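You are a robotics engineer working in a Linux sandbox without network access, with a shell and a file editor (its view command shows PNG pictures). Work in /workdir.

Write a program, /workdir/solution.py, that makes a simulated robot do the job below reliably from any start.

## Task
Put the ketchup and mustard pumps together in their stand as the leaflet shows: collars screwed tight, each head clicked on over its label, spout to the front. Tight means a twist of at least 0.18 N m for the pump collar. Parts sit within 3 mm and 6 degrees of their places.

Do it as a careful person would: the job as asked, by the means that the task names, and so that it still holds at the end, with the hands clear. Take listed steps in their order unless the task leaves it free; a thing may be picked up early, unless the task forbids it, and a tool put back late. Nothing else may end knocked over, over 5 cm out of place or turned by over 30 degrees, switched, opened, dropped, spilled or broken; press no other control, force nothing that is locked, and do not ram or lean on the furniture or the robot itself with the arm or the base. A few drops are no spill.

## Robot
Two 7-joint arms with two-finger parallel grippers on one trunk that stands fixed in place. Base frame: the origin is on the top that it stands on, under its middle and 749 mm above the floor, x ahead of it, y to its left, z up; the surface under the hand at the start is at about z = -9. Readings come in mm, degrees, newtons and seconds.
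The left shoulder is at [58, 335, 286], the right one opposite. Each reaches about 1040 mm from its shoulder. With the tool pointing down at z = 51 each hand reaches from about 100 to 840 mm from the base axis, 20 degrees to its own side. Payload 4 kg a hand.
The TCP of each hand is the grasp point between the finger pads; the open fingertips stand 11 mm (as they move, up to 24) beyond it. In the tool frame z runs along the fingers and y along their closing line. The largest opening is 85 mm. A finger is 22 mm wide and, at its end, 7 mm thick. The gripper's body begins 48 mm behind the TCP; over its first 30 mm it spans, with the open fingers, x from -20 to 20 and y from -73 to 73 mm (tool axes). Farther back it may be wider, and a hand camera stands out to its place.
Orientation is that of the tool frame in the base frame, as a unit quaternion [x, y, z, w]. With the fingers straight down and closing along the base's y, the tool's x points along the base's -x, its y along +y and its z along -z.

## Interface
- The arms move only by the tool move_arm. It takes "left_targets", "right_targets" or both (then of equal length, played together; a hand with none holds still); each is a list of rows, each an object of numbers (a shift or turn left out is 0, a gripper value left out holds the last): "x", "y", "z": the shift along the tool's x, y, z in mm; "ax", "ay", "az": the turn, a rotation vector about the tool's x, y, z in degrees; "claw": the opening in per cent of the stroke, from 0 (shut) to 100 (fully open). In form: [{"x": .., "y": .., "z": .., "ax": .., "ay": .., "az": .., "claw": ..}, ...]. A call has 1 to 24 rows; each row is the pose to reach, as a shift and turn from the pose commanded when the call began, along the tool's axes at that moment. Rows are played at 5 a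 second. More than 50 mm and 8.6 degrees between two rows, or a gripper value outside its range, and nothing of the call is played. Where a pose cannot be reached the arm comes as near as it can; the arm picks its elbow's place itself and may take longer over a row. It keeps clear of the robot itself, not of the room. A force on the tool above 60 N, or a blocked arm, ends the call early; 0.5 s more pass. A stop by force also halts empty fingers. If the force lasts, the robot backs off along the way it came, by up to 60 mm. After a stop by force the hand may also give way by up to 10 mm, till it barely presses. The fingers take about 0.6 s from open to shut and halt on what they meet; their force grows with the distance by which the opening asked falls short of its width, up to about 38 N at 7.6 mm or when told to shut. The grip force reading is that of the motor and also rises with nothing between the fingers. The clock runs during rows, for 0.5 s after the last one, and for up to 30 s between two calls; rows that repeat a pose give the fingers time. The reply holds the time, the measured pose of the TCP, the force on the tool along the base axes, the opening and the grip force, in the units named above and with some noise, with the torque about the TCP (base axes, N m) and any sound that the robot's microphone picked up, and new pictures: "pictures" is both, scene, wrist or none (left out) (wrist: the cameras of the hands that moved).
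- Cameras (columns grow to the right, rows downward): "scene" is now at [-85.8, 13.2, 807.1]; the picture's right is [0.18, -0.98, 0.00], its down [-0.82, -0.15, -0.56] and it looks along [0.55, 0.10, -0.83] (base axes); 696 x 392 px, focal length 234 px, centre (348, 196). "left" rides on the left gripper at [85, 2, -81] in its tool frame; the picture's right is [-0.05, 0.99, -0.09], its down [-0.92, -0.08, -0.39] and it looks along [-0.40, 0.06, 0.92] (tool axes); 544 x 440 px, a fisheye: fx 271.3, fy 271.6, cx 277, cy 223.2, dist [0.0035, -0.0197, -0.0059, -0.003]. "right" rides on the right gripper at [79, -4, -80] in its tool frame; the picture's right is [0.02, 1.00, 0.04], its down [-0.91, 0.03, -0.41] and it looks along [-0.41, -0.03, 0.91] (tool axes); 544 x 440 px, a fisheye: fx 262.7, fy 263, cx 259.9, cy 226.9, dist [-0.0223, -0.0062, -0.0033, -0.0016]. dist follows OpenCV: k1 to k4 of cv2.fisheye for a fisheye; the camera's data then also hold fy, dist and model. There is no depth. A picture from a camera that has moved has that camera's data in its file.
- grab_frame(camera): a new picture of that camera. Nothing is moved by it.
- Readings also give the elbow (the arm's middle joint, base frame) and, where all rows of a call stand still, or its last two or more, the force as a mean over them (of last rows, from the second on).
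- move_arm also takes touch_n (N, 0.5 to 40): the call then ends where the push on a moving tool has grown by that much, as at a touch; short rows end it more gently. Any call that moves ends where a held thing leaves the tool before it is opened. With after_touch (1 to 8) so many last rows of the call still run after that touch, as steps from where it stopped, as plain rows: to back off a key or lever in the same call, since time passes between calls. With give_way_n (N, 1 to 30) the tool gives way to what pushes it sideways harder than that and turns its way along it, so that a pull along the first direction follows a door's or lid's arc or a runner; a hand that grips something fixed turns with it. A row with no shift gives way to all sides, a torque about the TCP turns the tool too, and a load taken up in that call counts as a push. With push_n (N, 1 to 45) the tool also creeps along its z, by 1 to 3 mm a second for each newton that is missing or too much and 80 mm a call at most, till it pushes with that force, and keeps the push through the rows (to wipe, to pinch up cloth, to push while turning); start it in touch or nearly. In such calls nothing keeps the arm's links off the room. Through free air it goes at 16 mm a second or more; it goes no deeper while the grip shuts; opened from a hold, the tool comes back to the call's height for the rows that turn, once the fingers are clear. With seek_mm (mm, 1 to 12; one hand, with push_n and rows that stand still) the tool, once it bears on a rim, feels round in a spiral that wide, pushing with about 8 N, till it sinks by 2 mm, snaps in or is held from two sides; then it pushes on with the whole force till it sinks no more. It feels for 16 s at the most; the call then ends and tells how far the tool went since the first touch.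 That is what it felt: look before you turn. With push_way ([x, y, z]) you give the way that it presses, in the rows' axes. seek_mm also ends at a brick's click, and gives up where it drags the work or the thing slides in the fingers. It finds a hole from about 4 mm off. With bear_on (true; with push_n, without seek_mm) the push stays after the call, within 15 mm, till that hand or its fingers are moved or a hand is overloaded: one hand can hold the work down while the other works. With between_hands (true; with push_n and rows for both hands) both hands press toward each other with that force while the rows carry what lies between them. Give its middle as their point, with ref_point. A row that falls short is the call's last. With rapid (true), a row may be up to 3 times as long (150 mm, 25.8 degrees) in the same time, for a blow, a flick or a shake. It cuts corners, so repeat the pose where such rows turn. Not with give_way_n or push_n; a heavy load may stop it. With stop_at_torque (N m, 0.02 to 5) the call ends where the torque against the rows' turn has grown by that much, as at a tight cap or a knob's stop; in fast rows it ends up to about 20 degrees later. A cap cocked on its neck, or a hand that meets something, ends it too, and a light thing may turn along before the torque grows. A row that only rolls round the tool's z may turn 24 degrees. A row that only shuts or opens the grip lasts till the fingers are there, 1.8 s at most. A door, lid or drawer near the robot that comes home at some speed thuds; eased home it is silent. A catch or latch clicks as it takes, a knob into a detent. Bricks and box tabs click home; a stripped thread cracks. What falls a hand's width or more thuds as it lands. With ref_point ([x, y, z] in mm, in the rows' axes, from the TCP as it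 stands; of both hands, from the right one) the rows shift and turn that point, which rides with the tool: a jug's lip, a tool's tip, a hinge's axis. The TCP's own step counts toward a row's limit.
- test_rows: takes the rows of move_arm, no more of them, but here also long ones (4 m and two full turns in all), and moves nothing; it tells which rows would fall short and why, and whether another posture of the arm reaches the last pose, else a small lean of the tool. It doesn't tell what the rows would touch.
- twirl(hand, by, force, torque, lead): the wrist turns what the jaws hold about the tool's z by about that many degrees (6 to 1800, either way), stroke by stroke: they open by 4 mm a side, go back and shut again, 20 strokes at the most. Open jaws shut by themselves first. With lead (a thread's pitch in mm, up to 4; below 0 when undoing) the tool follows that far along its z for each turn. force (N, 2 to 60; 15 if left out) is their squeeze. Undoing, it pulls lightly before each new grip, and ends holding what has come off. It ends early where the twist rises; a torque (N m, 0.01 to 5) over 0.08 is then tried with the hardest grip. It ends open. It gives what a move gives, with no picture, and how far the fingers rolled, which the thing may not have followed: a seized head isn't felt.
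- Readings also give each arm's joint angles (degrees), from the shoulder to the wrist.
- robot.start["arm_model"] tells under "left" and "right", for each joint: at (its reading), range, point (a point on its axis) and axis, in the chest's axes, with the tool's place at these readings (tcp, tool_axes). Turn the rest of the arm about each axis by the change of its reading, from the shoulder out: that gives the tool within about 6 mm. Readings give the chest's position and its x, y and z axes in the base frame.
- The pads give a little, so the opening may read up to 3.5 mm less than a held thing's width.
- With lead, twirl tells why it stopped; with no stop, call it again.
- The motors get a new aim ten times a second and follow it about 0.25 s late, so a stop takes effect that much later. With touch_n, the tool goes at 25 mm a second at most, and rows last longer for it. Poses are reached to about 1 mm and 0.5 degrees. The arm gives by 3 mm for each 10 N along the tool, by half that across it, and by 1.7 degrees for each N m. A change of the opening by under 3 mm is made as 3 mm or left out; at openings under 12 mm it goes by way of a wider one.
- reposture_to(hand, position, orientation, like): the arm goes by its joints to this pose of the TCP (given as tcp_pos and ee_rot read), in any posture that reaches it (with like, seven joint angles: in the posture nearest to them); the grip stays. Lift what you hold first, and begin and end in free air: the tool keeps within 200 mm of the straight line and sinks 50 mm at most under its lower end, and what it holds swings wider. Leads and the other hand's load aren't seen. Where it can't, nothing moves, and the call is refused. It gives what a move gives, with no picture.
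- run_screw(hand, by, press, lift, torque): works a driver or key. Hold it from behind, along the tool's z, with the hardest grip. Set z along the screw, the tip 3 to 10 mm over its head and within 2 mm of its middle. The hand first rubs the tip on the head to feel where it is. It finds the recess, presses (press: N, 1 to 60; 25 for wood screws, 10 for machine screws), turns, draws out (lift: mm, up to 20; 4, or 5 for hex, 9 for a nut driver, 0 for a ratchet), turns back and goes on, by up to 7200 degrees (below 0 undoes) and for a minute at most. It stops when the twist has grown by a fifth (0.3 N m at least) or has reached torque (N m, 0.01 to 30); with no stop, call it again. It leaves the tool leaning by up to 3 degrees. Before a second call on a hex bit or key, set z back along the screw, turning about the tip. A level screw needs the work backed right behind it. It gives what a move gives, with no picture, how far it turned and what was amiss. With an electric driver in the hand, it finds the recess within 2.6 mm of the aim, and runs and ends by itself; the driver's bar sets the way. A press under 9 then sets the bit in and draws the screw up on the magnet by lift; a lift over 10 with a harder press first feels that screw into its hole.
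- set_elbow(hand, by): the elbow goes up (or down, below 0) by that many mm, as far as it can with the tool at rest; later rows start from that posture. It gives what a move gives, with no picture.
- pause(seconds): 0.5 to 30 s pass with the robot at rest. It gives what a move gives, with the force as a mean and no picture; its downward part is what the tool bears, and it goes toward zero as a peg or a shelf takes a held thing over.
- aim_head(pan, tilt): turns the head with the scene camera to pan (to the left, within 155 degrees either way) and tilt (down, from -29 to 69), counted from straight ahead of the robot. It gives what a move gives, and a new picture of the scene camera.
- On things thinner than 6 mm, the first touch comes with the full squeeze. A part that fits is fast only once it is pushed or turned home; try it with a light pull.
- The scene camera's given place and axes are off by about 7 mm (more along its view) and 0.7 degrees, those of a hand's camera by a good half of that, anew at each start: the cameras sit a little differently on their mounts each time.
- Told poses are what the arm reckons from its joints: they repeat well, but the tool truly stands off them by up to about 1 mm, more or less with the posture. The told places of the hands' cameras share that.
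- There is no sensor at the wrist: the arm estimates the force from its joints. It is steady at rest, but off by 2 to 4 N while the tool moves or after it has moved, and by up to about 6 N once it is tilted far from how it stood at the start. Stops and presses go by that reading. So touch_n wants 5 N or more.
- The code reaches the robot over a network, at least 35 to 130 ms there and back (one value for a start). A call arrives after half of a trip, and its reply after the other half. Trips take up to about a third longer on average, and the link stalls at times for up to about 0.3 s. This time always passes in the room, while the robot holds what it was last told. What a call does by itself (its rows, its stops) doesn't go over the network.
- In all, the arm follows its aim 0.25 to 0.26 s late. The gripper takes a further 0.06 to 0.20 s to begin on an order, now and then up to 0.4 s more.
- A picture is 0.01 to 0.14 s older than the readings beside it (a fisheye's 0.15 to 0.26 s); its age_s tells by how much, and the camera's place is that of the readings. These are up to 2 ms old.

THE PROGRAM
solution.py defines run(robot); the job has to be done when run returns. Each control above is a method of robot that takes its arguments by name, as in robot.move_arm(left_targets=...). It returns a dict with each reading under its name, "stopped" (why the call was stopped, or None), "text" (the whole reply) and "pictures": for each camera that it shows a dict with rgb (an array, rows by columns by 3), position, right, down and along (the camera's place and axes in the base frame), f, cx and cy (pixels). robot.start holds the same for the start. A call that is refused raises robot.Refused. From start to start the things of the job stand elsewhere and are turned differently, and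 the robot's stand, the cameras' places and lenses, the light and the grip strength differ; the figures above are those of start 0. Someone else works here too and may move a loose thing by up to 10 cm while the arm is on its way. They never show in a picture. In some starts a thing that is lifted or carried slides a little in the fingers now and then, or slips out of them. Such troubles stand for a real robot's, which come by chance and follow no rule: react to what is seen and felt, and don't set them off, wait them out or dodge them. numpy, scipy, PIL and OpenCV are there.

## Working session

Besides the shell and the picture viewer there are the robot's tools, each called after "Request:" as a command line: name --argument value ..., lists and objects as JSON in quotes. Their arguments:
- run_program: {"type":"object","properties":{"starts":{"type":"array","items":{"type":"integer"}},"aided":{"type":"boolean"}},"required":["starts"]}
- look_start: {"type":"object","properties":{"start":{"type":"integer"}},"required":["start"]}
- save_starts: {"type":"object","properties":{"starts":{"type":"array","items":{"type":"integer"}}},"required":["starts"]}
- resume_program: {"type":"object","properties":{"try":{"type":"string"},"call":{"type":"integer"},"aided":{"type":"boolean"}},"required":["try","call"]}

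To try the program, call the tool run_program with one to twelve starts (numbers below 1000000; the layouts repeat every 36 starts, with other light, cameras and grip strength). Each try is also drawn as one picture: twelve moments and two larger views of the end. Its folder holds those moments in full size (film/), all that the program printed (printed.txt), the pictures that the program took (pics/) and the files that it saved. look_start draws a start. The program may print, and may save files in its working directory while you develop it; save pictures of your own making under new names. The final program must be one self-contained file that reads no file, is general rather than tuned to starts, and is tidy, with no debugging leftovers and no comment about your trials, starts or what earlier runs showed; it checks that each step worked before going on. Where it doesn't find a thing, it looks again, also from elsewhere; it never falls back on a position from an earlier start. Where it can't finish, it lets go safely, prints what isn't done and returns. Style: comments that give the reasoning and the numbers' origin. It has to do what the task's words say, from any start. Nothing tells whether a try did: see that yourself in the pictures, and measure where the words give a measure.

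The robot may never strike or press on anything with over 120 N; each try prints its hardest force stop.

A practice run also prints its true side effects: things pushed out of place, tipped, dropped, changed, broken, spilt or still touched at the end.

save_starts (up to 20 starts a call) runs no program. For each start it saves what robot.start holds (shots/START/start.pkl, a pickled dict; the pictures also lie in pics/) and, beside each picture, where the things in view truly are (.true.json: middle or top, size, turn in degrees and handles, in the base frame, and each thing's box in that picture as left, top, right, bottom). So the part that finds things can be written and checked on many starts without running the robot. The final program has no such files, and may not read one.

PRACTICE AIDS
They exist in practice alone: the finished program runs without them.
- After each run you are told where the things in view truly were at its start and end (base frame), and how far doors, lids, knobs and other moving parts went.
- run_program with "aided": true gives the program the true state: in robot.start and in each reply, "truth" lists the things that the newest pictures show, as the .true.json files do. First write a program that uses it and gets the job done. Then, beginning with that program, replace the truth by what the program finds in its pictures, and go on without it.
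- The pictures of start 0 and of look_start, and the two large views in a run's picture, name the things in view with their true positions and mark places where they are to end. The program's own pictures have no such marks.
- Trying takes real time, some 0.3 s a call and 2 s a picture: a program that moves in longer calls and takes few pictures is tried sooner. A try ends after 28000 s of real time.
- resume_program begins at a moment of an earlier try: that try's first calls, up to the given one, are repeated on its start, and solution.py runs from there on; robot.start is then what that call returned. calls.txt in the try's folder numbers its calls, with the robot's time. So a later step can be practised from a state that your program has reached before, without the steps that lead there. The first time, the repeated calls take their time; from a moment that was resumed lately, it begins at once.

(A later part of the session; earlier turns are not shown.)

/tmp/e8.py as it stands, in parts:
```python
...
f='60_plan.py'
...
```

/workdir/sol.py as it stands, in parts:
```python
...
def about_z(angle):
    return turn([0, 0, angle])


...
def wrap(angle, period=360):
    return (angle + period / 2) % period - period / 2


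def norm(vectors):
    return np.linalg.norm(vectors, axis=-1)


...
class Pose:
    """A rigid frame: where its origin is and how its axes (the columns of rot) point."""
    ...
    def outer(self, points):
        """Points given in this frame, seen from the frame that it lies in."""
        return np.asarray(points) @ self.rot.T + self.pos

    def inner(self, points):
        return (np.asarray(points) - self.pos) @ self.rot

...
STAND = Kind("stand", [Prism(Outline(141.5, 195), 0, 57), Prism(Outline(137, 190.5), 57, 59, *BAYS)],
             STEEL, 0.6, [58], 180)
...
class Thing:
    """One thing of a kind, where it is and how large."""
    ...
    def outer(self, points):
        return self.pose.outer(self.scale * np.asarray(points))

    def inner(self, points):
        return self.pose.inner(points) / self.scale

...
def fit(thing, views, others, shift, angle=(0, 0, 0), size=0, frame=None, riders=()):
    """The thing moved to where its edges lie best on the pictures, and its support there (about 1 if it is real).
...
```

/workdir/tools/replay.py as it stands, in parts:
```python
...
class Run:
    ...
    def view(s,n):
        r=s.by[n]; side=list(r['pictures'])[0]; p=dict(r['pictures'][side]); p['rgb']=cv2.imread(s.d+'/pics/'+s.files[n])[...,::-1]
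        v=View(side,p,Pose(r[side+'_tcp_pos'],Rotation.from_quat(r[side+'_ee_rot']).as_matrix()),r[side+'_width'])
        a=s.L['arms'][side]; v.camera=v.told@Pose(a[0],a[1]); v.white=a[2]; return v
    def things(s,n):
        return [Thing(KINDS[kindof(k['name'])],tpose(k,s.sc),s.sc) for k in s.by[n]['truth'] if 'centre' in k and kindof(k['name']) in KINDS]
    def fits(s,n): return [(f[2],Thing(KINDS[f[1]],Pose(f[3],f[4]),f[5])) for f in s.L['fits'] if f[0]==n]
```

```bash
cd /workdir && cat src/50_arm.py src/25_things.py
```

```text
# ---------------------------------------------------------------- arms

SPAN = (256, 729)   # shoulder to wrist: the elbow's stops allow 243 to 735
JOINT_LIMITS = np.array([170, 120, 170, 145, 165, 112, 165])    # the told ranges, less a reserve
SAFE_HEIGHT = 315   # TCP height at which an empty hand clears all on the table; the leaflet is tallest, 270
REST_AZIMUTH = 42   # outward, where a resting arm leaves the table to the other one


class Arm:
    """One arm with its hand and camera: its latest readings and its ways of moving."""

    def __init__(self, robot, side):
        self.robot, self.side = robot, side
        self.sign = 1 if side == "left" else -1
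        model = robot.start["arm_model"][side]
        joints = np.array(model["point"])
        self.shoulder = joints[1] + robot.start["chest position"]
        self.upper, self.fore = norm(joints[3] - joints[1]), norm(joints[5] - joints[3])
        self.hand = norm(model["tcp"] - joints[5])
        self.resting_pose = self.polar(self.sign * REST_AZIMUTH, 420, 330, hand_down(0))
        self.camera_error, self.white = Pose(), None
        self.heard = ""     # the sounds during this arm's moves, until someone clears them
        self._read(robot.start)

    def _read(self, reply):
        side = self.side
        self.tool = Pose(reply[side + "_tcp_pos"], Rotation.from_quat(reply[side + "_ee_rot"]).as_matrix())
        self.opening = reply[side + "_width"]
        self.joints = np.array(reply[side + "_joint angles"])
        self.heard += str(reply.get("heard") or "")
        return reply

    # Reckoning

    def wrist(self, pose):
        """The wrist's middle, seen from the shoulder."""
        return pose.pos - self.hand * pose.rot[:, 2] - self.shoulder

    def posture(self, pose):
        """The joint angles for a pose within the span, with the elbow straight above the line to the wrist."""
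        wrist, a, b = self.wrist(pose), self.upper, self.fore
        span = np.clip(norm(wrist), a - b + 1, a + b - 1)
        elbow = 180 - np.degrees(np.arccos((a * a + b * b - span * span) / (2 * a * b)))
        lift = np.degrees(np.arccos(unit(wrist)[2]) - np.arccos((a * a + span * span - b * b) / (2 * a * span)))
        rest = (about_z(heading(wrist)) @ about_y(lift + elbow)).T @ pose.rot
        twist, roll = heading(rest[:, 2]), heading([rest[2, 0], -rest[2, 1]])
        bend = np.degrees(np.arccos(np.clip(rest[2, 2], -1, 1)))
        return np.array([-self.sign * heading(wrist), lift, 0, elbow, self.sign * twist, bend, self.sign * roll])

    def links(self, pose):
        """Points along the middle of the arm, from behind the hand to near the shoulder."""
        wrist = self.wrist(pose)
        elbow = about_z(heading(wrist)) @ about_y(self.posture(pose)[1]) @ UP * self.upper
        return self.shoulder + spread_along([wrist + 130 * pose.rot[:, 2], wrist, elbow, elbow / 3], 30)[0]

    def reaches(self, path):
        """Whether all poses of a path are in reach, with no joint at its stop or flipping over between two."""
        if not all(SPAN[0] <= norm(self.wrist(pose)) <= SPAN[1] for pose in path):
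            return False
        postures = np.array([self.posture(pose) for pose in path])
        return (abs(postures) < JOINT_LIMITS).all() and (abs(np.diff(postures, axis=0)) < 60).all()

    def eased(self, pose):
        """The pose, tipped about the TCP just enough (30 degrees at most) to bring it into reach. For free air."""
        for _ in range(30):
            wrist = self.wrist(pose)
            excess = norm(wrist) - np.clip(norm(wrist), *SPAN) or max(self.posture(pose)[5] + 1 - JOINT_LIMITS[5], 0)
            if not excess:
                break
            pose = Pose(pose.pos, turn(np.sign(excess) * unit(np.cross(wrist, UP))) @ pose.rot)
        return pose

    def polar(self, azimuth, radius, z, rot):
        """A pose counted round the shoulder; rot is for an azimuth of 0."""
        return Pose(self.shoulder * [1, 1, 0], about_z(azimuth)) @ Pose([radius, 0, z], rot)

    def arc(self, start, end):
        """A path that swings round the shoulder: it neither folds the arm up nor winds the wrist past its stop."""
        ends = []
        for pose in (start, end):
            out = (pose.pos - self.shoulder)[:2]
            ends.append([heading(out), norm(out), pose.pos[2], wrap(pose.yaw - heading(out)),
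                         *turn_vector(hand_down(pose.yaw).T @ pose.rot)])
        count = 2 + int(max(norm(end.pos - start.pos) / 35, abs(ends[1][3] - ends[0][3]) / 15))
        return [self.eased(self.polar(azimuth, radius, z, hand_down(roll) @ turn(tip)))
                for azimuth, radius, z, roll, *tip in np.linspace(*ends, count)]

    # Moving

    def _rows(self, poses, opening=None):
        """The rows count from the measured pose, not the commanded one, which takes out any sag."""
        rows = []
        for pose in poses:
            step = self.tool.inverse() @ pose
            row = dict(zip(("x", "y", "z", "ax", "ay", "az"), np.r_[step.pos, turn_vector(step.rot)].round(3).tolist()))
            rows.append(row if opening is None else {**row, "claw": float(np.clip(100 * opening / STROKE, 0, 100))})
        return {self.side + "_targets": rows}

    def play(self, poses, opening=None, **options):
        return self._read(self.robot.move_arm(**self._rows(poses, opening), **options))

    def follow(self, path, step=42, opening=None):
        """Go along a path through free air, at most step mm a row, starting and stopping softly."""
        path = [self.tool, *path]
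        # The way is counted in rows. One may turn by 8.6 degrees, and a call has 24, two of them for the soft ends.
        run = np.cumsum([0] + [max(norm(b.pos - a.pos) / step, a.angle_to(b) / 7.8, 1e-6)
                               for a, b in zip(path, path[1:])])
        calls = int(np.ceil(run[-1] / 22))
        count = int(np.ceil(run[-1] / calls)) + 2
        speed = np.minimum(np.minimum(np.arange(1, count + 1), np.arange(count, 0, -1)), 3)
        for call in range(calls):
            shares = (call + np.cumsum(speed) / speed.sum()) / calls
            marks = np.interp(shares * run[-1], run, np.arange(len(path))) - 1e-9
            poses = [path[int(mark)].toward(path[int(mark) + 1], mark % 1) for mark in marks]
            if "fall short" in self.robot.test_rows(**self._rows(poses))["text"]:
                raise Trouble(f"the {self.side} arm can't go that way")
            reply = self.play(poses, opening)
            if reply["stopped"] or norm(self.tool.pos - poses[-1].pos) > 15:
                raise Trouble(f"the {self.side} arm did not get through: {reply['stopped'] or 'it fell short'}")

    def plumb(self, goal, step=30):
        """Go up or down to a pose, on the upright line through it."""
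        heights = np.linspace(self.tool.pos[2], goal.pos[2], 2 + int(abs(goal.pos[2] - self.tool.pos[2]) / 20))
        self.follow([self.eased(goal.at_height(z)) for z in heights], step)

    def feel(self, goal, step, force=8):
        """Go straight to a pose, step mm a row, unless something is touched first. Tells whether it was."""
        start = self.tool
        count = int(max(norm(goal.pos - start.pos) / step, start.angle_to(goal) / 4)) + 1
        for shares in np.array_split(np.arange(1, count + 1) / count, (count + 23) // 24):
            if self.play([start.toward(goal, share) for share in shares], touch_n=force)["stopped"]:
                return True
        return False

    def is_held_up(self, goal, step):
        """As feel; but the force reading wanders by some newtons, so a touch counts only when it comes twice."""
        return self.feel(goal, step) and self.feel(goal, 1.5)

    def press(self, forces):
        """From touch, presses down, harder each time, till something snaps or slides. Gives the height reached.

        Under load the arm gives outward, by 3 mm at 45 N, so each push aims anew at where it began.
        """
        start, drifts = self.tool, []

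        def push(force, aside=(0, 0, 0)):
            drifts.append(self.tool.pos - start.pos)
            self.play([start.shifted(aside).at_height(self.tool.pos[2])] * 8,
                      push_n=force, push_way=(-UP @ self.tool.rot).tolist())

        for force in forces:
            push(force)
            if "snap" in self.heard:
                push(force)     # the snap may have come in the last moment
                break
            if start.pos[2] - self.tool.pos[2] > 8:     # a catch takes within 6 mm
                break
        lowest = self.tool.pos[2]
        # A push stays after its call and would throw the next rows off. As it eases, the arm springs back inward.
        push(4, sum(drifts) + self.tool.pos - start.pos)
        return lowest

    def twirl(self, **options):
        return self._read(self.robot.twirl(hand=self.side, **options))

    def set_opening(self, opening):
        self.play([self.tool] * 2, opening)

    @property
    def twisted(self):
        """Rows near the arm's own foot turn its first and third joint against each other, and the elbow sinks aside."""
        return abs(self.joints[2]) > 45

    def rise(self):
        """Up to where an empty hand clears everything. From an awkward posture the arm goes on by its joints."""
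        awkward = self.twisted or self.tool.lean > 35
        height = SAFE_HEIGHT + 50 * awkward     # on such a way the hand may sink by 50 mm
        if self.tool.pos[2] < height - 5:
            self.plumb(self.tool.at_height(height), 40)
        if awkward:
            out = (self.tool.pos - self.shoulder)[:2]
            goal = self.eased(self.polar(heading(out), min(norm(out), 600), self.tool.pos[2], hand_down(0)))
            try:
                self._read(self.robot.reposture_to(hand=self.side, position=goal.pos.tolist(),
                                                   orientation=Rotation.from_matrix(goal.rot).as_quat().tolist(),
                                                   like=self.posture(goal).tolist()))
            except self.robot.Refused:
                self.follow(self.arc(self.tool, goal))

    def rest(self):
        if norm(self.tool.pos - self.resting_pose.pos) > 20 or self.tool.angle_to(self.resting_pose) > 20:
            self.rise()
            self.follow(self.arc(self.tool, self.resting_pose))

    def look(self):
        """A picture at rest: the row that stands still outlasts the picture's age."""
        picture = self.play([self.tool], pictures="wrist")["pictures"][self.side]
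        return self.corrected(View(self.side, picture, self.tool, self.opening))

    def corrected(self, view):
        view.camera, view.white = view.told @ self.camera_error, self.white
        return view
# ---------------------------------------------------------------- the things of the job

class Kind:
    """A sort of thing. Its frame has the origin under its axis and x along its length, to the front.

    distinct: the share of its edges that pictures usually show; mirroring steel shows fewest.
    cuts: the heights at which its cross-section is looked for.
    symmetry: the turn after which it looks the same, 0 for a round thing.
    bulk: prisms that take up room but are not drawn.
    """

    def __init__(self, name, prisms, tone=None, distinct=1, cuts=(), symmetry=0, wires=(), bulk=()):
        self.name, self.prisms, self.tone, self.distinct = name, prisms, tone, distinct
        self.cuts, self.symmetry = cuts, symmetry
        self.drawn, self.solids = [*prisms, *wires], [*prisms, *bulk]
        self.height = max(prism.top for prism in prisms)
        self.skin = np.vstack([solid.rims for solid in self.solids])
        self.radius = norm(self.skin[:, :2]).max()


def tube(width, bottom, top, *bore):
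    return Prism(Outline(width), bottom, top, *map(Outline, bore))


def pump_head(name, tone):
    return Kind(name, [tube(23.5, 0, 12), tube(35, 12, 25.5), tube(31, 25.5, 27.5)], tone, 0.45, [20], 360,
                wires=[Wire([(18, 0, 19), (76, 0, 19), (88, 0, 6)], 10)],
                bulk=[Prism(Outline(36, 10, at=(33, 0)), 12, 23), Prism(Outline(48, 10, 4, at=(69, 0)), 3, 23)])


# Sizes as the hand cameras measure them. One factor for all of them is measured at the stand and the jars.
BAYS = [Outline(120, 59.2, 2, at=(0, side * 49.2)) for side in (1, -1)]
STAND = Kind("stand", [Prism(Outline(141.5, 195), 0, 57), Prism(Outline(137, 190.5), 57, 59, *BAYS)],
             STEEL, 0.6, [58], 180)
JAR = Kind("jar", [Prism(Outline(118, 57, 5), 2.4, 98, Outline(112, 51, 2))], WHITE, 0.6, [97], 180)
LID = Kind("lid", [Prism(Outline(119.8, 58.8), 6.2, 9.2), tube(36.2, 9.8, 25.7, 27.8)], DARK, 0.55, [8, 25], 180,
           bulk=[Prism(Outline(110, 49), 0, 6)])
BARREL = Kind("barrel", [tube(25.5, 1, 108), tube(33, 108, 120, 21.8)], STEEL, 0.4, [119])
SPRING = Kind("spring", [tube(17.3, 0.5, 58.5)], COILS, 0.4, [25, 40, 55])
COIL_PITCH = 7.5    # mm from one of its eight turns to the next
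PLUNGER = Kind("plunger", [tube(19.8, 1, 11.8), tube(12, 11.8, 85), tube(9.3, 85, 95.7)], WHITE, 0.5, [35, 55, 75, 94])
COLLAR = Kind("collar", [tube(45, 1, 25.8, 12.5)], DARK, 0.55, [25])
MUSTARD_HEAD, KETCHUP_HEAD = HEADS = pump_head("mustard head", YELLOW), pump_head("ketchup head", RED)
TRAY = Kind("tray", [Prism(Outline(274, 215, 10), 1, 8, Outline(265, 206, 6))], TEAL, 0.5, [7], 180)
TRAY_FLOOR = 4      # mm over the table
SOCKETS = {part: Kind("tray socket", [tube(bore + 6, 0, height, bore)], TEAL, 0.55, [height - 0.5])
           for part, bore, height in ((BARREL, 28, 24.5), (PLUNGER, 22.5, 14), (SPRING, 20.5, 14))}

# How many there are of each part, the most striking first: what is found no longer misleads the search for the rest.
PARTS = {JAR: 2, LID: 2, COLLAR: 2, BARREL: 2, MUSTARD_HEAD: 1, KETCHUP_HEAD: 1, PLUNGER: 2, SPRING: 2}


def lying(height, pitch=0.0, roll=0.0):
    return Pose(height * UP, about_y(pitch) @ about_x(roll))


# The ways in which a part can rest on a level top, upright first. An upright head is taken halfway
# between two cases: it nods by 1 degree, and by 4 where a tray's peg lifts it 6 mm. On its side
# it lies on its hub's edge or on its rim alone.
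RESTS = {JAR: [Pose(), lying(28.5, roll=90), lying(59, -90)],
         LID: [Pose()],
         BARREL: [Pose(), lying(12.7, -88)],
         SPRING: [Pose(), lying(9, -90)],
         PLUNGER: [Pose(), lying(10.6, -93)],
         COLLAR: [Pose(), lying(22.5, -90)],
         **dict.fromkeys(HEADS, [lying(4, 2.5), lying(11, 5.5, 66), lying(11, 5.5, -66),
                                 lying(17.5, 8, 90), lying(17.5, 8, -90), lying(28.3, 3, 180)])}

# The leaflet's steps. Heights are those over the table, measured on a built pump.
Step = collections.namedtuple("Step", [
    "kinds",
    "base",     # what the part is centred on
    "home",     # where its foot ends; for a collar, before it is screwed down
    "slack",    # how far over that it may first bear: a jar on its bay's walls, a head on its catch
    "entry",    # where its foot can first meet what is built already
    "ledge",    # what the fingertips have to stay above
    "width",    # how thick the part is where it is gripped
    "depth",    # how far below its top the fingertips go
])
STEPS = [Step([JAR], STAND, 6, 9, 59, 59, 57, 28),
         Step([LID], JAR, 98, 3, 104, 107, 36, 13.5),
         Step([BARREL], LID, 15, 4, 123.5, 123.5, 33, 13),
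         Step([SPRING], BARREL, 20, 4, 135, 135, 18, 14),
         Step([PLUNGER], BARREL, 79, 6, 135, 135, 12, 30),
         Step([COLLAR], PLUNGER, 119, 3, 175, 107, 45, 17),
         Step(HEADS, PLUNGER, 165, 7.5, 175, 139, 35, 18)]
STEP_OF = {kind: step for step in STEPS for kind in step.kinds}


class Thing:
    """One thing of a kind, where it is and how large."""

    def __init__(self, kind, pose, scale):
        self.kind, self.pose, self.scale = kind, pose, scale

    def at(self, pose):
        return Thing(self.kind, pose, self.scale)

    def outer(self, points):
        return self.pose.outer(self.scale * np.asarray(points))

    def inner(self, points):
        return self.pose.inner(points) / self.scale

    @property
    def middle(self):
        return self.outer(UP * self.kind.height / 2)

    @property
    def skin(self):
        return self.outer(self.kind.skin)

    @property
    def fallen(self):
        return self.pose.tilt > 45

    @property
    def ribbed(self):
        """A fallen spring shows no rims, and its flanks are ragged: it is known by its stripes."""
        return self.kind is SPRING and self.fallen

    @property
    def turning(self):
        """Whether it is free to be turned about x, y and z: what stands level stays so."""
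        if self.pose.tilt > 3:
            return np.array([not self.fallen or self.kind.symmetry > 0, 1, 1], float)
        return np.array([0, 0, self.kind.symmetry > 0], float)

    @property
    def extent(self):
        return self.scale * np.hypot(self.kind.radius, self.kind.height / 2)

    def distance(self, points):
        local = self.inner(points)
        return self.scale * np.min([solid.distance(local) for solid in self.kind.solids], 0)

    def is_under(self, point):
        return self.kind.prisms[0].outline.distance(self.inner(point)) < 0

    def hides(self, eye, points, prisms):
        return np.any([prism.hides(self.inner(eye), self.inner(points)) for prism in prisms], 0)

    def edges(self, eye, others):
        """Points on the edges that show from eye, their directions and the way into the material."""
        found = [np.stack(np.broadcast_arrays(*edge))
                 for shape in self.kind.drawn for edge in shape.edges(self.inner(eye))]
        points, tangents, inward = np.concatenate(found, 1)
        points, sight = self.outer(points), unit(self.middle - eye)
        shown = ~self.hides(eye, points, self.kind.prisms)
        for other in others:
            if norm(np.cross(other.middle - eye, sight)) < self.extent + other.extent:
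                shown &= ~other.hides(eye, points, other.kind.solids)
        self.group = np.concatenate([[k] * e.shape[1] for k, e in enumerate(found)])[shown]  # DEBUG
        return points[shown], tangents[shown] @ self.pose.rot.T, inward[shown] @ self.pose.rot.T


def move_together(things, pose):
    """Puts the first of the things at a pose, and takes the others along."""
    move = pose @ things[0].pose.inverse()
    for thing in things:
        thing.pose = move @ thing.pose
```

```bash
cd /workdir && cat runs/034_*/printed.txt | head -20; cat tools/hist_off.py; ls runs | tail -30
```

```text
before jar [0.8 0.3] t0 lid [0.8 0.3] t0 head [1.9 1. ] t0 seen sta [-0.6 -0. ] seen lid [ 1.3 -0.1] seen ket [ 2.4 -0.1]
(-2, 0) went [-1.1 -0.1] jar [0.8 0.3] t0 lid [-0.1  0.8] t0 head [0.5 0.8] t0 seen sta [-0.7 -0. ] seen lid [-0.2 -0.1] seen ket [ 1.  -0.1]
(-2, 0) went [-1.5  0.1] jar [0.8 0.3] t0 lid [-0.1  0.8] t0 head [1.  1.6] t1 seen sta [-0.5 -0.1] seen lid [-0.  -0.2] seen ket [ 1.4 -0.1]
(-2, 0) went [-1.8  0. ] jar [0.8 0.3] t0 lid [-0.6 -0. ] t0 head [0.5 0.8] t2 seen sta [-0.8 -0.1] seen lid [-0.4 -0.3] seen ket [ 1.  -0.6]
(2, 0) went [1.8 0.3] jar [0.8 0.3] t0 lid [0.8 0.3] t0 head [2.7 0.5] t2 seen sta [-0.7  0. ] seen lid [ 1.2 -0.1] seen ket [ 2.5 -0.2]
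(2, 0) went [1.  0.2] jar [0.8 0.3] t0 lid [0.8 0.3] t0 head [1.9 1. ] t1 seen sta [-0.9  0.2] seen lid [0.2 0.1] seen ket [ 1.4 -0.1]
(-2, 1.5) went [-1.3  1.6] jar [-0.1  0.8] t0 lid [-0.1  0.8] t0 head [1.  1.6] t2 seen sta [-0.8 -0.1] seen lid [-0.5  0.4] seen ket [0.8 0.5]
(0, -1.5) went [-0.1 -1.2] jar [0.8 0.3] t0 lid [-0.1  0.8] t0 head [0.5 0.8] t2 seen sta [-0.4 -0.1] seen lid [ 0.  -0.1] seen ket [ 1.5 -0.4]
(-1, 0) went [-0.4 -0.6] jar [0.8 0.3] t0 lid [-0.6 -0. ] t0 head [0.5 0.8] t2 seen sta [-0.5  0.1] seen lid [-0.3 -0.2] seen ket [ 1.  -0.5]
# hist_off.py RUNNO.. : mean forward / sd lateral offset of parts at the end of each stage
import sys,glob,pickle,re,numpy as np,collections
np.set_printoptions(precision=2,suppress=True,linewidth=200)
A=collections.defaultdict(list)
for no in sys.argv[1:]:
  for d in sorted(glob.glob(f'/workdir/runs/{no}_*')):
    if 'put together' not in open(d+'/printed.txt').read(): continue
    L=pickle.load(open(d+'/log.pkl','rb')); T=[(n,k) for n,_,_,r in L['calls'] if r.get('pictures') for k in r.get('truth') or [] if 'centre' in k]
    st=[k for n,k in T if 'stand' in k['name']]; s=st[0]
    sc=np.mean([max(s['size'])/196,next(k['size'][2]/120 for n,k in T if 'barrel' in k['name'])])
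    u=np.array([np.cos(np.radians(s['yaw'])),np.sin(np.radians(s['yaw']))]); f=np.array([u[1],-u[0]])
    ev=[]; n=0; pos=None
    for l in open(d+'/log.txt'):
        if l[0].isdigit(): n=int(l.split()[0]); m=re.search(r'\[([-\d.]+), ([-\d.]+), [-\d.]+\] w',l); pos=np.array([float(m[1]),float(m[2])])
        elif m:=re.search(r'SEATED (?:\w+ )?(jar|lid|barrel|plunger|collar|head)|(rolled)|(press_home)|(CENTRED)',l):
            nm=next(g for g in m.groups() if g); ev.append((nm,n+8*(nm in('rolled','press_home')),np.sign((pos-s['centre'][:2])@u)))
    for nm,n1,sg in ev:
        last={}
        for n,k in T:
            p=np.array(k['centre'],float)-s['centre']; q=k['name'].split()[-1]
            if n1-8<=n<=n1 and abs(p[:2]@f)<60 and 30<sg*(p[:2]@u)<70: last[q]=[p[:2]@f-37.5*sc*(q=='head'),p[:2]@u-sg*49.2*sc,k['tilt']]
        for q,v in last.items(): A[nm,q].append(v)
for nm in('jar','lid','barrel','plunger','collar','rolled','head','press_home','CENTRED'):
    print('%-10s'%nm,' | '.join('%s f%+.1f±%.1f l±%.1f t%.1f'%(q[:4],np.mean(v,0)[0],np.std(v,0)[0],np.sqrt(np.mean(np.square(v),0))[1],np.mean(v,0)[2]) for q in('jar','lid','barrel','plunger','head') if (v:=A.get((nm,q)))))
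027_start153
027_start171
028_start180
028_start182
028_start184
028_start207
029_start57
029_start58
029_start59
029_start63
029_start64
029_start65
031_start129
031_start130
031_start58
031_start62
031_start93
031_start94
032_start30
032_start301
032_start31
032_start32
032_start33
032_start332
032_start34
032_start35
032_start367
032_start418
033_start93
034_start93
```

```bash
cd /workdir && cat tools/replay.py; grep -n -A9 "press_home" runs/031_start93/log.txt | cut -c1-200 | head -40; ls runs/025_* -d; ls runs/025_start108/pics | wc -l; cat tools/ed.py; sed -n 1,60p src/60_plan.py
```

```text
from data import *
import os,re
class Run:
    def __init__(s,d):
        s.d='/workdir/runs/'+d; s.L=pickle.load(open(s.d+'/log.pkl','rb'))
        s.pics=[(n,k,r) for n,name,k,r in s.L['calls'] if r.get('pictures')]
        fs=sorted([f for f in os.listdir(s.d+'/pics') if f.endswith('.png') and not f.startswith('000')],key=lambda f:int(f.split('_')[0]))
        s.files=dict(zip([p[0] for p in s.pics],fs[-len(s.pics):])); s.by={n:r for n,name,k,r in s.L['calls']}
        s.sc=next(f[5] for f in s.L['fits']) if s.L.get('fits') else 1; s.ns=[p[0] for p in s.pics]
    def view(s,n):
        r=s.by[n]; side=list(r['pictures'])[0]; p=dict(r['pictures'][side]); p['rgb']=cv2.imread(s.d+'/pics/'+s.files[n])[...,::-1]
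        v=View(side,p,Pose(r[side+'_tcp_pos'],Rotation.from_quat(r[side+'_ee_rot']).as_matrix()),r[side+'_width'])
        a=s.L['arms'][side]; v.camera=v.told@Pose(a[0],a[1]); v.white=a[2]; return v
    def things(s,n):
        return [Thing(KINDS[kindof(k['name'])],tpose(k,s.sc),s.sc) for k in s.by[n]['truth'] if 'centre' in k and kindof(k['name']) in KINDS]
    def fits(s,n): return [(f[2],Thing(KINDS[f[1]],Pose(f[3],f[4]),f[5])) for f in s.L['fits'] if f[0]==n]
630:    press_home 1.0 True
631-605 936.9 r move 2  [374.2, -46.4, 207.6] w 11.6 F [-1.4, -0.2, 4.9] 
632-607 938.4 r move 4  [374.1, -46.3, 257.3] w 11.6 F [-1.7, 0.3, 1.6] 
633-608 939.2 r move 1 {'pictures': 'wrist'} [374.0, -46.4, 257.3] w 11.6 F [-1.6, 0.3, 1.3] 
634-610 940.9 r move 5  [374.6, -46.2, 317.5] w 11.6 F [0.2, -0.5, 2.6] 
635-611 941.7 r move 1 {'pictures': 'wrist'} [374.6, -46.3, 317.4] w 11.6 F [0.0, -0.5, 2.5] 
636-    mustard head x1 1.11 moved [-0.5 0.5 0.4] err [-0. -0.5 -0.4] yaw -0.4 tilt 0.0/1
637-    PLAN ketchup head right ketchup head cost 2.6 lean 2/0 width 34 open 48
638-613 945.9 r move 14  [740.0, -355.4, 316.2] w 48.8 F [-0.6, 1.5, 1.7] 
639-615 947.8 r move 6  [741.6, -353.3, 168.0] w 48.8 F [-0.2, 0.5, 1.5] 
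--
691:    press_home 0.9 True
692-663 1010.8 r move 2  [427.5, -125.4, 207.8] w 11.6 F [-1.5, 0.0, 4.4] 
693-665 1012.4 r move 4  [427.5, -125.2, 256.4] w 11.6 F [-0.7, 0.6, 1.7] 
694-666 1013.1 r move 1 {'pictures': 'wrist'} [427.5, -125.1, 256.8] w 11.6 F [-1.1, 0.5, 2.1] 
695-668 1014.9 r move 5  [427.6, -125.4, 318.0] w 11.6 F [-1.1, 0.8, 1.0] 
696-669 1015.6 r move 1 {'pictures': 'wrist'} [427.7, -125.3, 317.8] w 11.6 F [-1.0, 0.4, 1.2] 
697-    ketchup head x1 1.05 moved [ 0.1 -0.3 0.3] err [ 0.6 -0.5 -1.5] yaw 0.1 tilt 0.0/0
698-671 1019.5 r move 15  [370.6, -616.8, 329.1] w 11.6 F [-0.6, 1.1, 1.8] 
runs/025_start108
runs/025_start109
runs/025_start110
runs/025_start111
runs/025_start112
runs/025_start113
runs/025_start114
runs/025_start115
runs/025_start116
runs/025_start117
250
def sub(f,a,b):
    p='/workdir/src/'+f if '/' not in f else '/workdir/'+f; t=open(p).read()
    assert t.count(a)==1,(f,t.count(a),a[:60]); open(p,'w').write(t.replace(a,b))
def between(f,a,b,new):
    p='/workdir/src/'+f; t=open(p).read(); assert t.count(a)==1,(f,t.count(a),a); i=t.index(a); j=t.index(b,i+1) if b else len(t)
    open(p,'w').write(t[:i]+new+t[j:])
# ---------------------------------------------------------------- planning grips and ways

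# The robot's arms as things in the way, with some room round them.
ARM_FOOT = Kind("arm's foot", [tube(104, -20, 345)])
RESTING_ARM = Kind("resting arm", [Prism(Outline(460, 116, 55, at=(175, 0)), 280, 900),
                                   Prism(Outline(220, 180, 80, at=(430, 0)), 300, 900)])

FIRST_LIFT = 32     # mm; out of the deepest socket
OVERLOOK = 60       # mm over a goal from which the camera sees it past the fingers and what they hold
MOST_LEAN = 60      # of the hand; beyond that, the wrist comes too near the table
CLEAR_OF_FEET = 240     # the x from which a hand can turn with a jar in it: the feet end at 110
LEANS = sorted(range(-56, 57, 8), key=abs)

# Margins round a way, in mm: the one wished for, the least to plan on, and the least to go by
# if things turn out to be closer once they are measured from near.
MARGINS = 25, 15, 8

Plan = collections.namedtuple("Plan", "cost arm part grip bay")


class Grip:
    """A way to hold a part: the tool's pose in its frame, its width between the pads, the opening to come with."""

    def __init__(self, part, tips, width, gap):
        """tips: the tool's axes and the place midway between the fingertips, in the part's frame."""
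        self.width, self.opening = width, width + 2 * gap
        # At a fallen part, the fingertips have to stay off what it lies on.
        corners = (part.pose @ tips).outer([(x, side * (self.opening / 2 + 7), 0)
                                            for x in (-11, 11) for side in (-1, 1)])
        self.lift = max(part.skin[:, 2].min() + 1.5 - corners[:, 2].min(), 0) if part.fallen else 0
        self.tool = tips.shifted(self.lift * UP @ part.pose.rot) @ Pose(-finger_reach(width) * UP)


def grip_at_top(part, spot, width, yaw, lean, gap):
    # A leaning pad reaches deepest with a corner, 11 mm off its middle. Its middle line crosses the part's
    # axis a little behind the tip, so that it still bears on a good length.
    depth, angle = part.scale * STEP_OF[part.kind].depth + 6 * part.fallen, np.radians(abs(lean))
    behind = min(depth / 2, 8)
    below_top = depth - behind * np.cos(angle) - 11 * np.sin(angle)
    crossing = part.scale * np.array([*spot, part.kind.height]) - below_top * UP
    return Grip(part, Pose(crossing, hand_down(yaw, lean)) @ Pose(behind * UP), width, gap)


def grips(part, lean):
    """The ways to hold a part for building it in, at a given lean to its axis, each with a cost for being awkward.

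    A fallen part needs no others: a hand that leans by 45 degrees to take it leans as much when the part is upright.
    """
    width = part.scale * STEP_OF[part.kind].width
    if part.kind is JAR:    # across its width, else by a wall
        holds = [((x, 0), width, yaw, abs(x) / 20) for x in (0, -22, 22) for yaw in (0, 180)]
        holds += [((0, y), 3, yaw, 4) for y in (-27, 27) for yaw in (0, 180)]
        holds += [((x, 0), 3, yaw, 5) for x in (-57.5, 57.5) for yaw in (90, 270)]
    elif part.kind in HEADS:    # the spout has to pass between the fingers, best toward the camera
        holds = [((0, 0), width, yaw + off, abs(off) / 30 + yaw / 360)
                 for yaw in (0, 180) for off in range(-39, 40, 13)]
    else:
        holds = [((0, 0), width, yaw, 0) for yaw in range(0, 360, 15)]
    return [(cost + (gap < 7) + abs(lean) / 16, grip_at_top(part, spot, width, yaw, lean, gap))
            for spot, width, yaw, cost in holds for gap in (7, 4.5)]
```

```bash
cd /workdir && cat > tools/headbias.py <<'P'
# seen vs true head offset against the stand in the views after press_home
from replay import *
import glob,sys
np.set_printoptions(precision=1,suppress=True,linewidth=200)
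R=[]
for d in sorted(sum([glob.glob(f'/workdir/runs/{n}_*') for n in sys.argv[1:]],[])):
    if 'put together' not in open(d+'/printed.txt').read(): continue
    r=Run(d.split('/')[-1]); n=0; ev=[]
    for l in open(d+'/log.txt'):
        if l[0].isdigit(): n=int(l.split()[0])
        elif 'press_home' in l: ev.append(n)
    for n in ev:
        ns=[m for m in r.ns if m>n][:2]; vs=[r.view(m) for m in ns]; T=r.things(ns[1])
        st=next(t for t in T if t.kind is STAND); h=min((t for t in T if t.kind in HEADS),key=lambda t:norm(t.middle-vs[0].tool.pos))
        hf=[t for l,t in r.fits(ns[1]) if t.kind in HEADS][0]
        sf=[Thing(STAND,Pose(f[3],f[4]),f[5]) for f in r.L['fits'] if f[1]=='stand' and f[0]<=n][-1]
        k=next(k for k in r.by[ns[1]]['truth'] if 'centre' in k and h.kind.name.split()[0] in k['name'] and k['name'].endswith('head'))
        ks=next(k for k in r.by[ns[1]]['truth'] if 'stand' in k['name'] and 'centre' in k)
        F=Pose(ks['centre'],about_z(ks['yaw']-90)); tr=F.inner(k['centre'])[:2]; sg=np.sign(tr[1]); nom=np.array([37.5,sg*49.2])*r.sc; tr=tr-nom
        o=[t for t in T if t is not st]; row=[tr]
        for V in (vs,vs[1:],vs[:1]):
            s2,sp=fit(sf,V,o,(1.2,1.2,0),(0,0,.7)); h2,hp=fit(hf,V,[],(1,1,0),(0,0,1))
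            row.append(s2.pose.inner(h2.outer([37.5,0,0]))[:2]-nom)
        row.append(sf.pose.inner(hf.outer([37.5,0,0]))[:2]-nom)
        R.append(row); print(d[-12:],vs[0].side[0],'handyaw %4.0f'%wrap(vs[0].tool.yaw-F.yaw),*row,'%.2f'%sp,flush=True)
R=np.array(R); print('true',R[:,0].mean(0),R[:,0].std(0))
for i in range(1,5): print(i,(R[:,i]-R[:,0]).mean(0),(R[:,i]-R[:,0]).std(0),'seen sd',R[:,i].std(0))
P
cd tools && time python3 headbias.py 025 029 031 2>&1 | tail -50
```

```text
025_start108 r handyaw    1 [1.  2.3] [1.7 0.5] [1.5 0.3] [1.8 0.6] [1.3 1.5] 0.87
025_start108 r handyaw    0 [0.4 1.8] [1.4 1.2] [1.3 1.3] [1.5 1.1] [0.8 0.7] 1.02
025_start110 r handyaw   30 [2.  0.8] [2.5 2.9] [2.4 3.2] [2.7 2. ] [2.9 1.2] 0.87
025_start110 l handyaw    1 [2.  1.2] [2.1 1.1] [1.8 1.1] [2.3 1.2] [2.2 0.9] 0.93
025_start111 r handyaw   -1 [ 2.3 -0.3] [2.3 0.8] [2.1 0.9] [2.4 0.7] [2.2 0.7] 1.11
025_start111 r handyaw   -0 [ 1.3 -1.3] [ 2.5 -1.2] [ 2.5 -1.3] [ 2.5 -1.2] [ 2.  -1.1] 1.04
025_start112 l handyaw   -0 [1.8 1.1] [2.3 0.6] [2.3 0.6] [2.3 0.6] [1.7 0.7] 1.12
025_start112 r handyaw   31 [2.7 0.9] [2.8 1.3] [2.8 2.1] [2.9 0.9] [2.7 0.9] 0.98
025_start113 r handyaw   -0 [ 3.1 -0.8] [ 2.5 -0.3] [ 2.5 -0.1] [ 2.6 -0.4] [ 2.7 -0.5] 1.00
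025_start113 r handyaw  -33 [ 1.7 -2. ] [ 1.5 -1.5] [ 1.4 -1.2] [ 1.6 -1.6] [ 2.7 -1.9] 0.93
025_start114 r handyaw   31 [2.2 1.1] [2.3 0.8] [2.5 0.5] [2.2 0.9] [2.3 1.1] 0.97
025_start114 l handyaw  -30 [ 1.6 -0.3] [ 2.1 -0.6] [ 2.  -0.3] [ 2.3 -1.5] [ 2.  -0.3] 1.01
025_start115 r handyaw   -0 [3.4 0.5] [ 2.9 -0.1] [2.9 0. ] [ 2.9 -0.2] [2.9 0.6] 1.04
025_start115 r handyaw  -29 [2.6 1.2] [2.4 0.8] [2.6 0.5] [2.3 0.8] [2.2 1. ] 0.98
025_start116 r handyaw   -0 [ 2.4 -1.7] [ 2.8 -0.8] [ 2.8 -0.5] [ 3. -1.] [ 2.6 -1.2] 0.87
025_start116 r handyaw   -1 [ 2.2 -0.6] [ 2.4 -1.8] [ 2.6 -1.7] [ 2.4 -1.8] [ 2.5 -0.4] 0.83
025_start117 r handyaw   30 [ 1.3 -1.2] [ 1.3 -0.7] [ 1.4 -0.6] [ 1.2 -0.8] [ 1.2 -0.5] 0.98
025_start117 l handyaw    0 [2.3 1.2] [2.5 0.7] [2.6 0.8] [2.4 0.6] [2.3 1.3] 1.14
/029_start57 r handyaw    0 [1.3 1. ] [1.6 0.6] [1.6 0.7] [1.7 0.5] [1.5 0.8] 1.05
/029_start57 r handyaw    0 [3.6 0.5] [ 2.8 -0.4] [ 2.6 -0.4] [ 2.8 -0.3] [2.9 0. ] 1.03
/029_start59 r handyaw   31 [ 1.8 -0.1] [2.5 0.8] [2.4 1.3] [2.6 0.6] [2.3 0.3] 1.08
/029_start59 l handyaw  -30 [ 1.6 -0.8] [ 2.8 -0.9] [ 2.6 -0.5] [ 2.9 -1.3] [ 2.6 -0.5] 1.03
/029_start63 r handyaw   30 [1.4 1.2] [1.2 0.6] [1.1 0.3] [1.2 0.9] [ 1.3 -0.5] 1.02
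/029_start63 l handyaw  -31 [2.6 0.3] [ 2.9 -1.1] [ 2.7 -0.4] [ 2.9 -1.2] [ 2.7 -0.5] 1.09
/029_start64 l handyaw   -0 [3.4 0.2] [2.4 0.1] [2.6 0.3] [2.3 0. ] [ 1.9 -0. ] 0.98
/029_start64 r handyaw   30 [3.4 0.2] [3.3 2.4] [3.1 2.1] [3.4 2.5] [2.7 1.5] 1.02
/029_start65 r handyaw    1 [2.4 1.8] [ 2.3 -0.4] [ 2.4 -0.3] [ 2.2 -0.4] [ 2.1 -0.1] 0.94
/029_start65 r handyaw   -0 [2.7 1.1] [2.6 0.1] [2.3 0.1] [2.9 0.1] [ 2.5 -0.7] 0.97
031_start129 r handyaw   -0 [2.2 0.5] [2.9 0.6] [2.7 0.5] [3.  0.6] [2.7 0.7] 1.01
031_start129 r handyaw   -0 [ 3.9 -1. ] [ 3.3 -1.8] [ 3.3 -1.9] [ 3.4 -1.7] [ 3.3 -0.8] 0.97
031_start130 r handyaw   -0 [ 2.3 -0.3] [ 2.8 -0.6] [ 2.6 -0.4] [ 2.8 -0.7] [ 2.7 -0.1] 0.96
031_start130 r handyaw   -1 [ 1.4 -0.5] [ 2.5 -0.8] [ 2.4 -0.8] [ 2.6 -0.8] [2.1 0.2] 0.98
/031_start58 r handyaw    0 [3.  0.5] [2.8 1.1] [2.7 1.1] [2.9 1. ] [3.1 0.9] 1.01
/031_start58 r handyaw   -0 [ 2.2 -1.2] [ 2.6 -1.4] [ 2.6 -1.3] [ 2.7 -1.5] [ 2.6 -1.3] 0.93
/031_start62 r handyaw  -19 [0.5 7.7] [1.  7.2] [1.  7.2] [1.1 7.1] [1.1 8.1] 1.06
/031_start62 r handyaw   -0 [ 2.2 -0.3] [2.3 0.2] [2.2 0.1] [2.3 0.2] [2.1 0.5] 1.06
/031_start93 r handyaw    0 [ 2.9 -0.2] [ 2.7 -0.3] [ 2.7 -0.1] [ 2.7 -0.4] [2.3 0.1] 1.11
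/031_start93 r handyaw    1 [2.6 1.1] [2.4 0.4] [2.5 0.4] [2.5 0.3] [2.5 1.2] 1.07
/031_start94 r handyaw    0 [1.6 0.4] [2.  0.3] [2.  0.3] [2.  0.3] [2.2 0.7] 1.12
/031_start94 r handyaw   -0 [ 2.2 -1.3] [ 2.6 -1.5] [ 2.7 -1.5] [ 2.6 -1.5] [ 2.7 -1. ] 1.11
true [2.2 0.4] [0.8 1.5]
1 [ 0.2 -0.2] [0.5 0.9] seen sd [0.5 1.5]
2 [ 0.1 -0.1] [0.5 0.9] seen sd [0.5 1.5]
3 [ 0.2 -0.2] [0.5 0.8] seen sd [0.6 1.5]
4 [ 0.1 -0. ] [0.5 0.7] seen sd [0.6 1.5]
real	0m12.719s
user	0m24.518s
sys	0m0.232s
```

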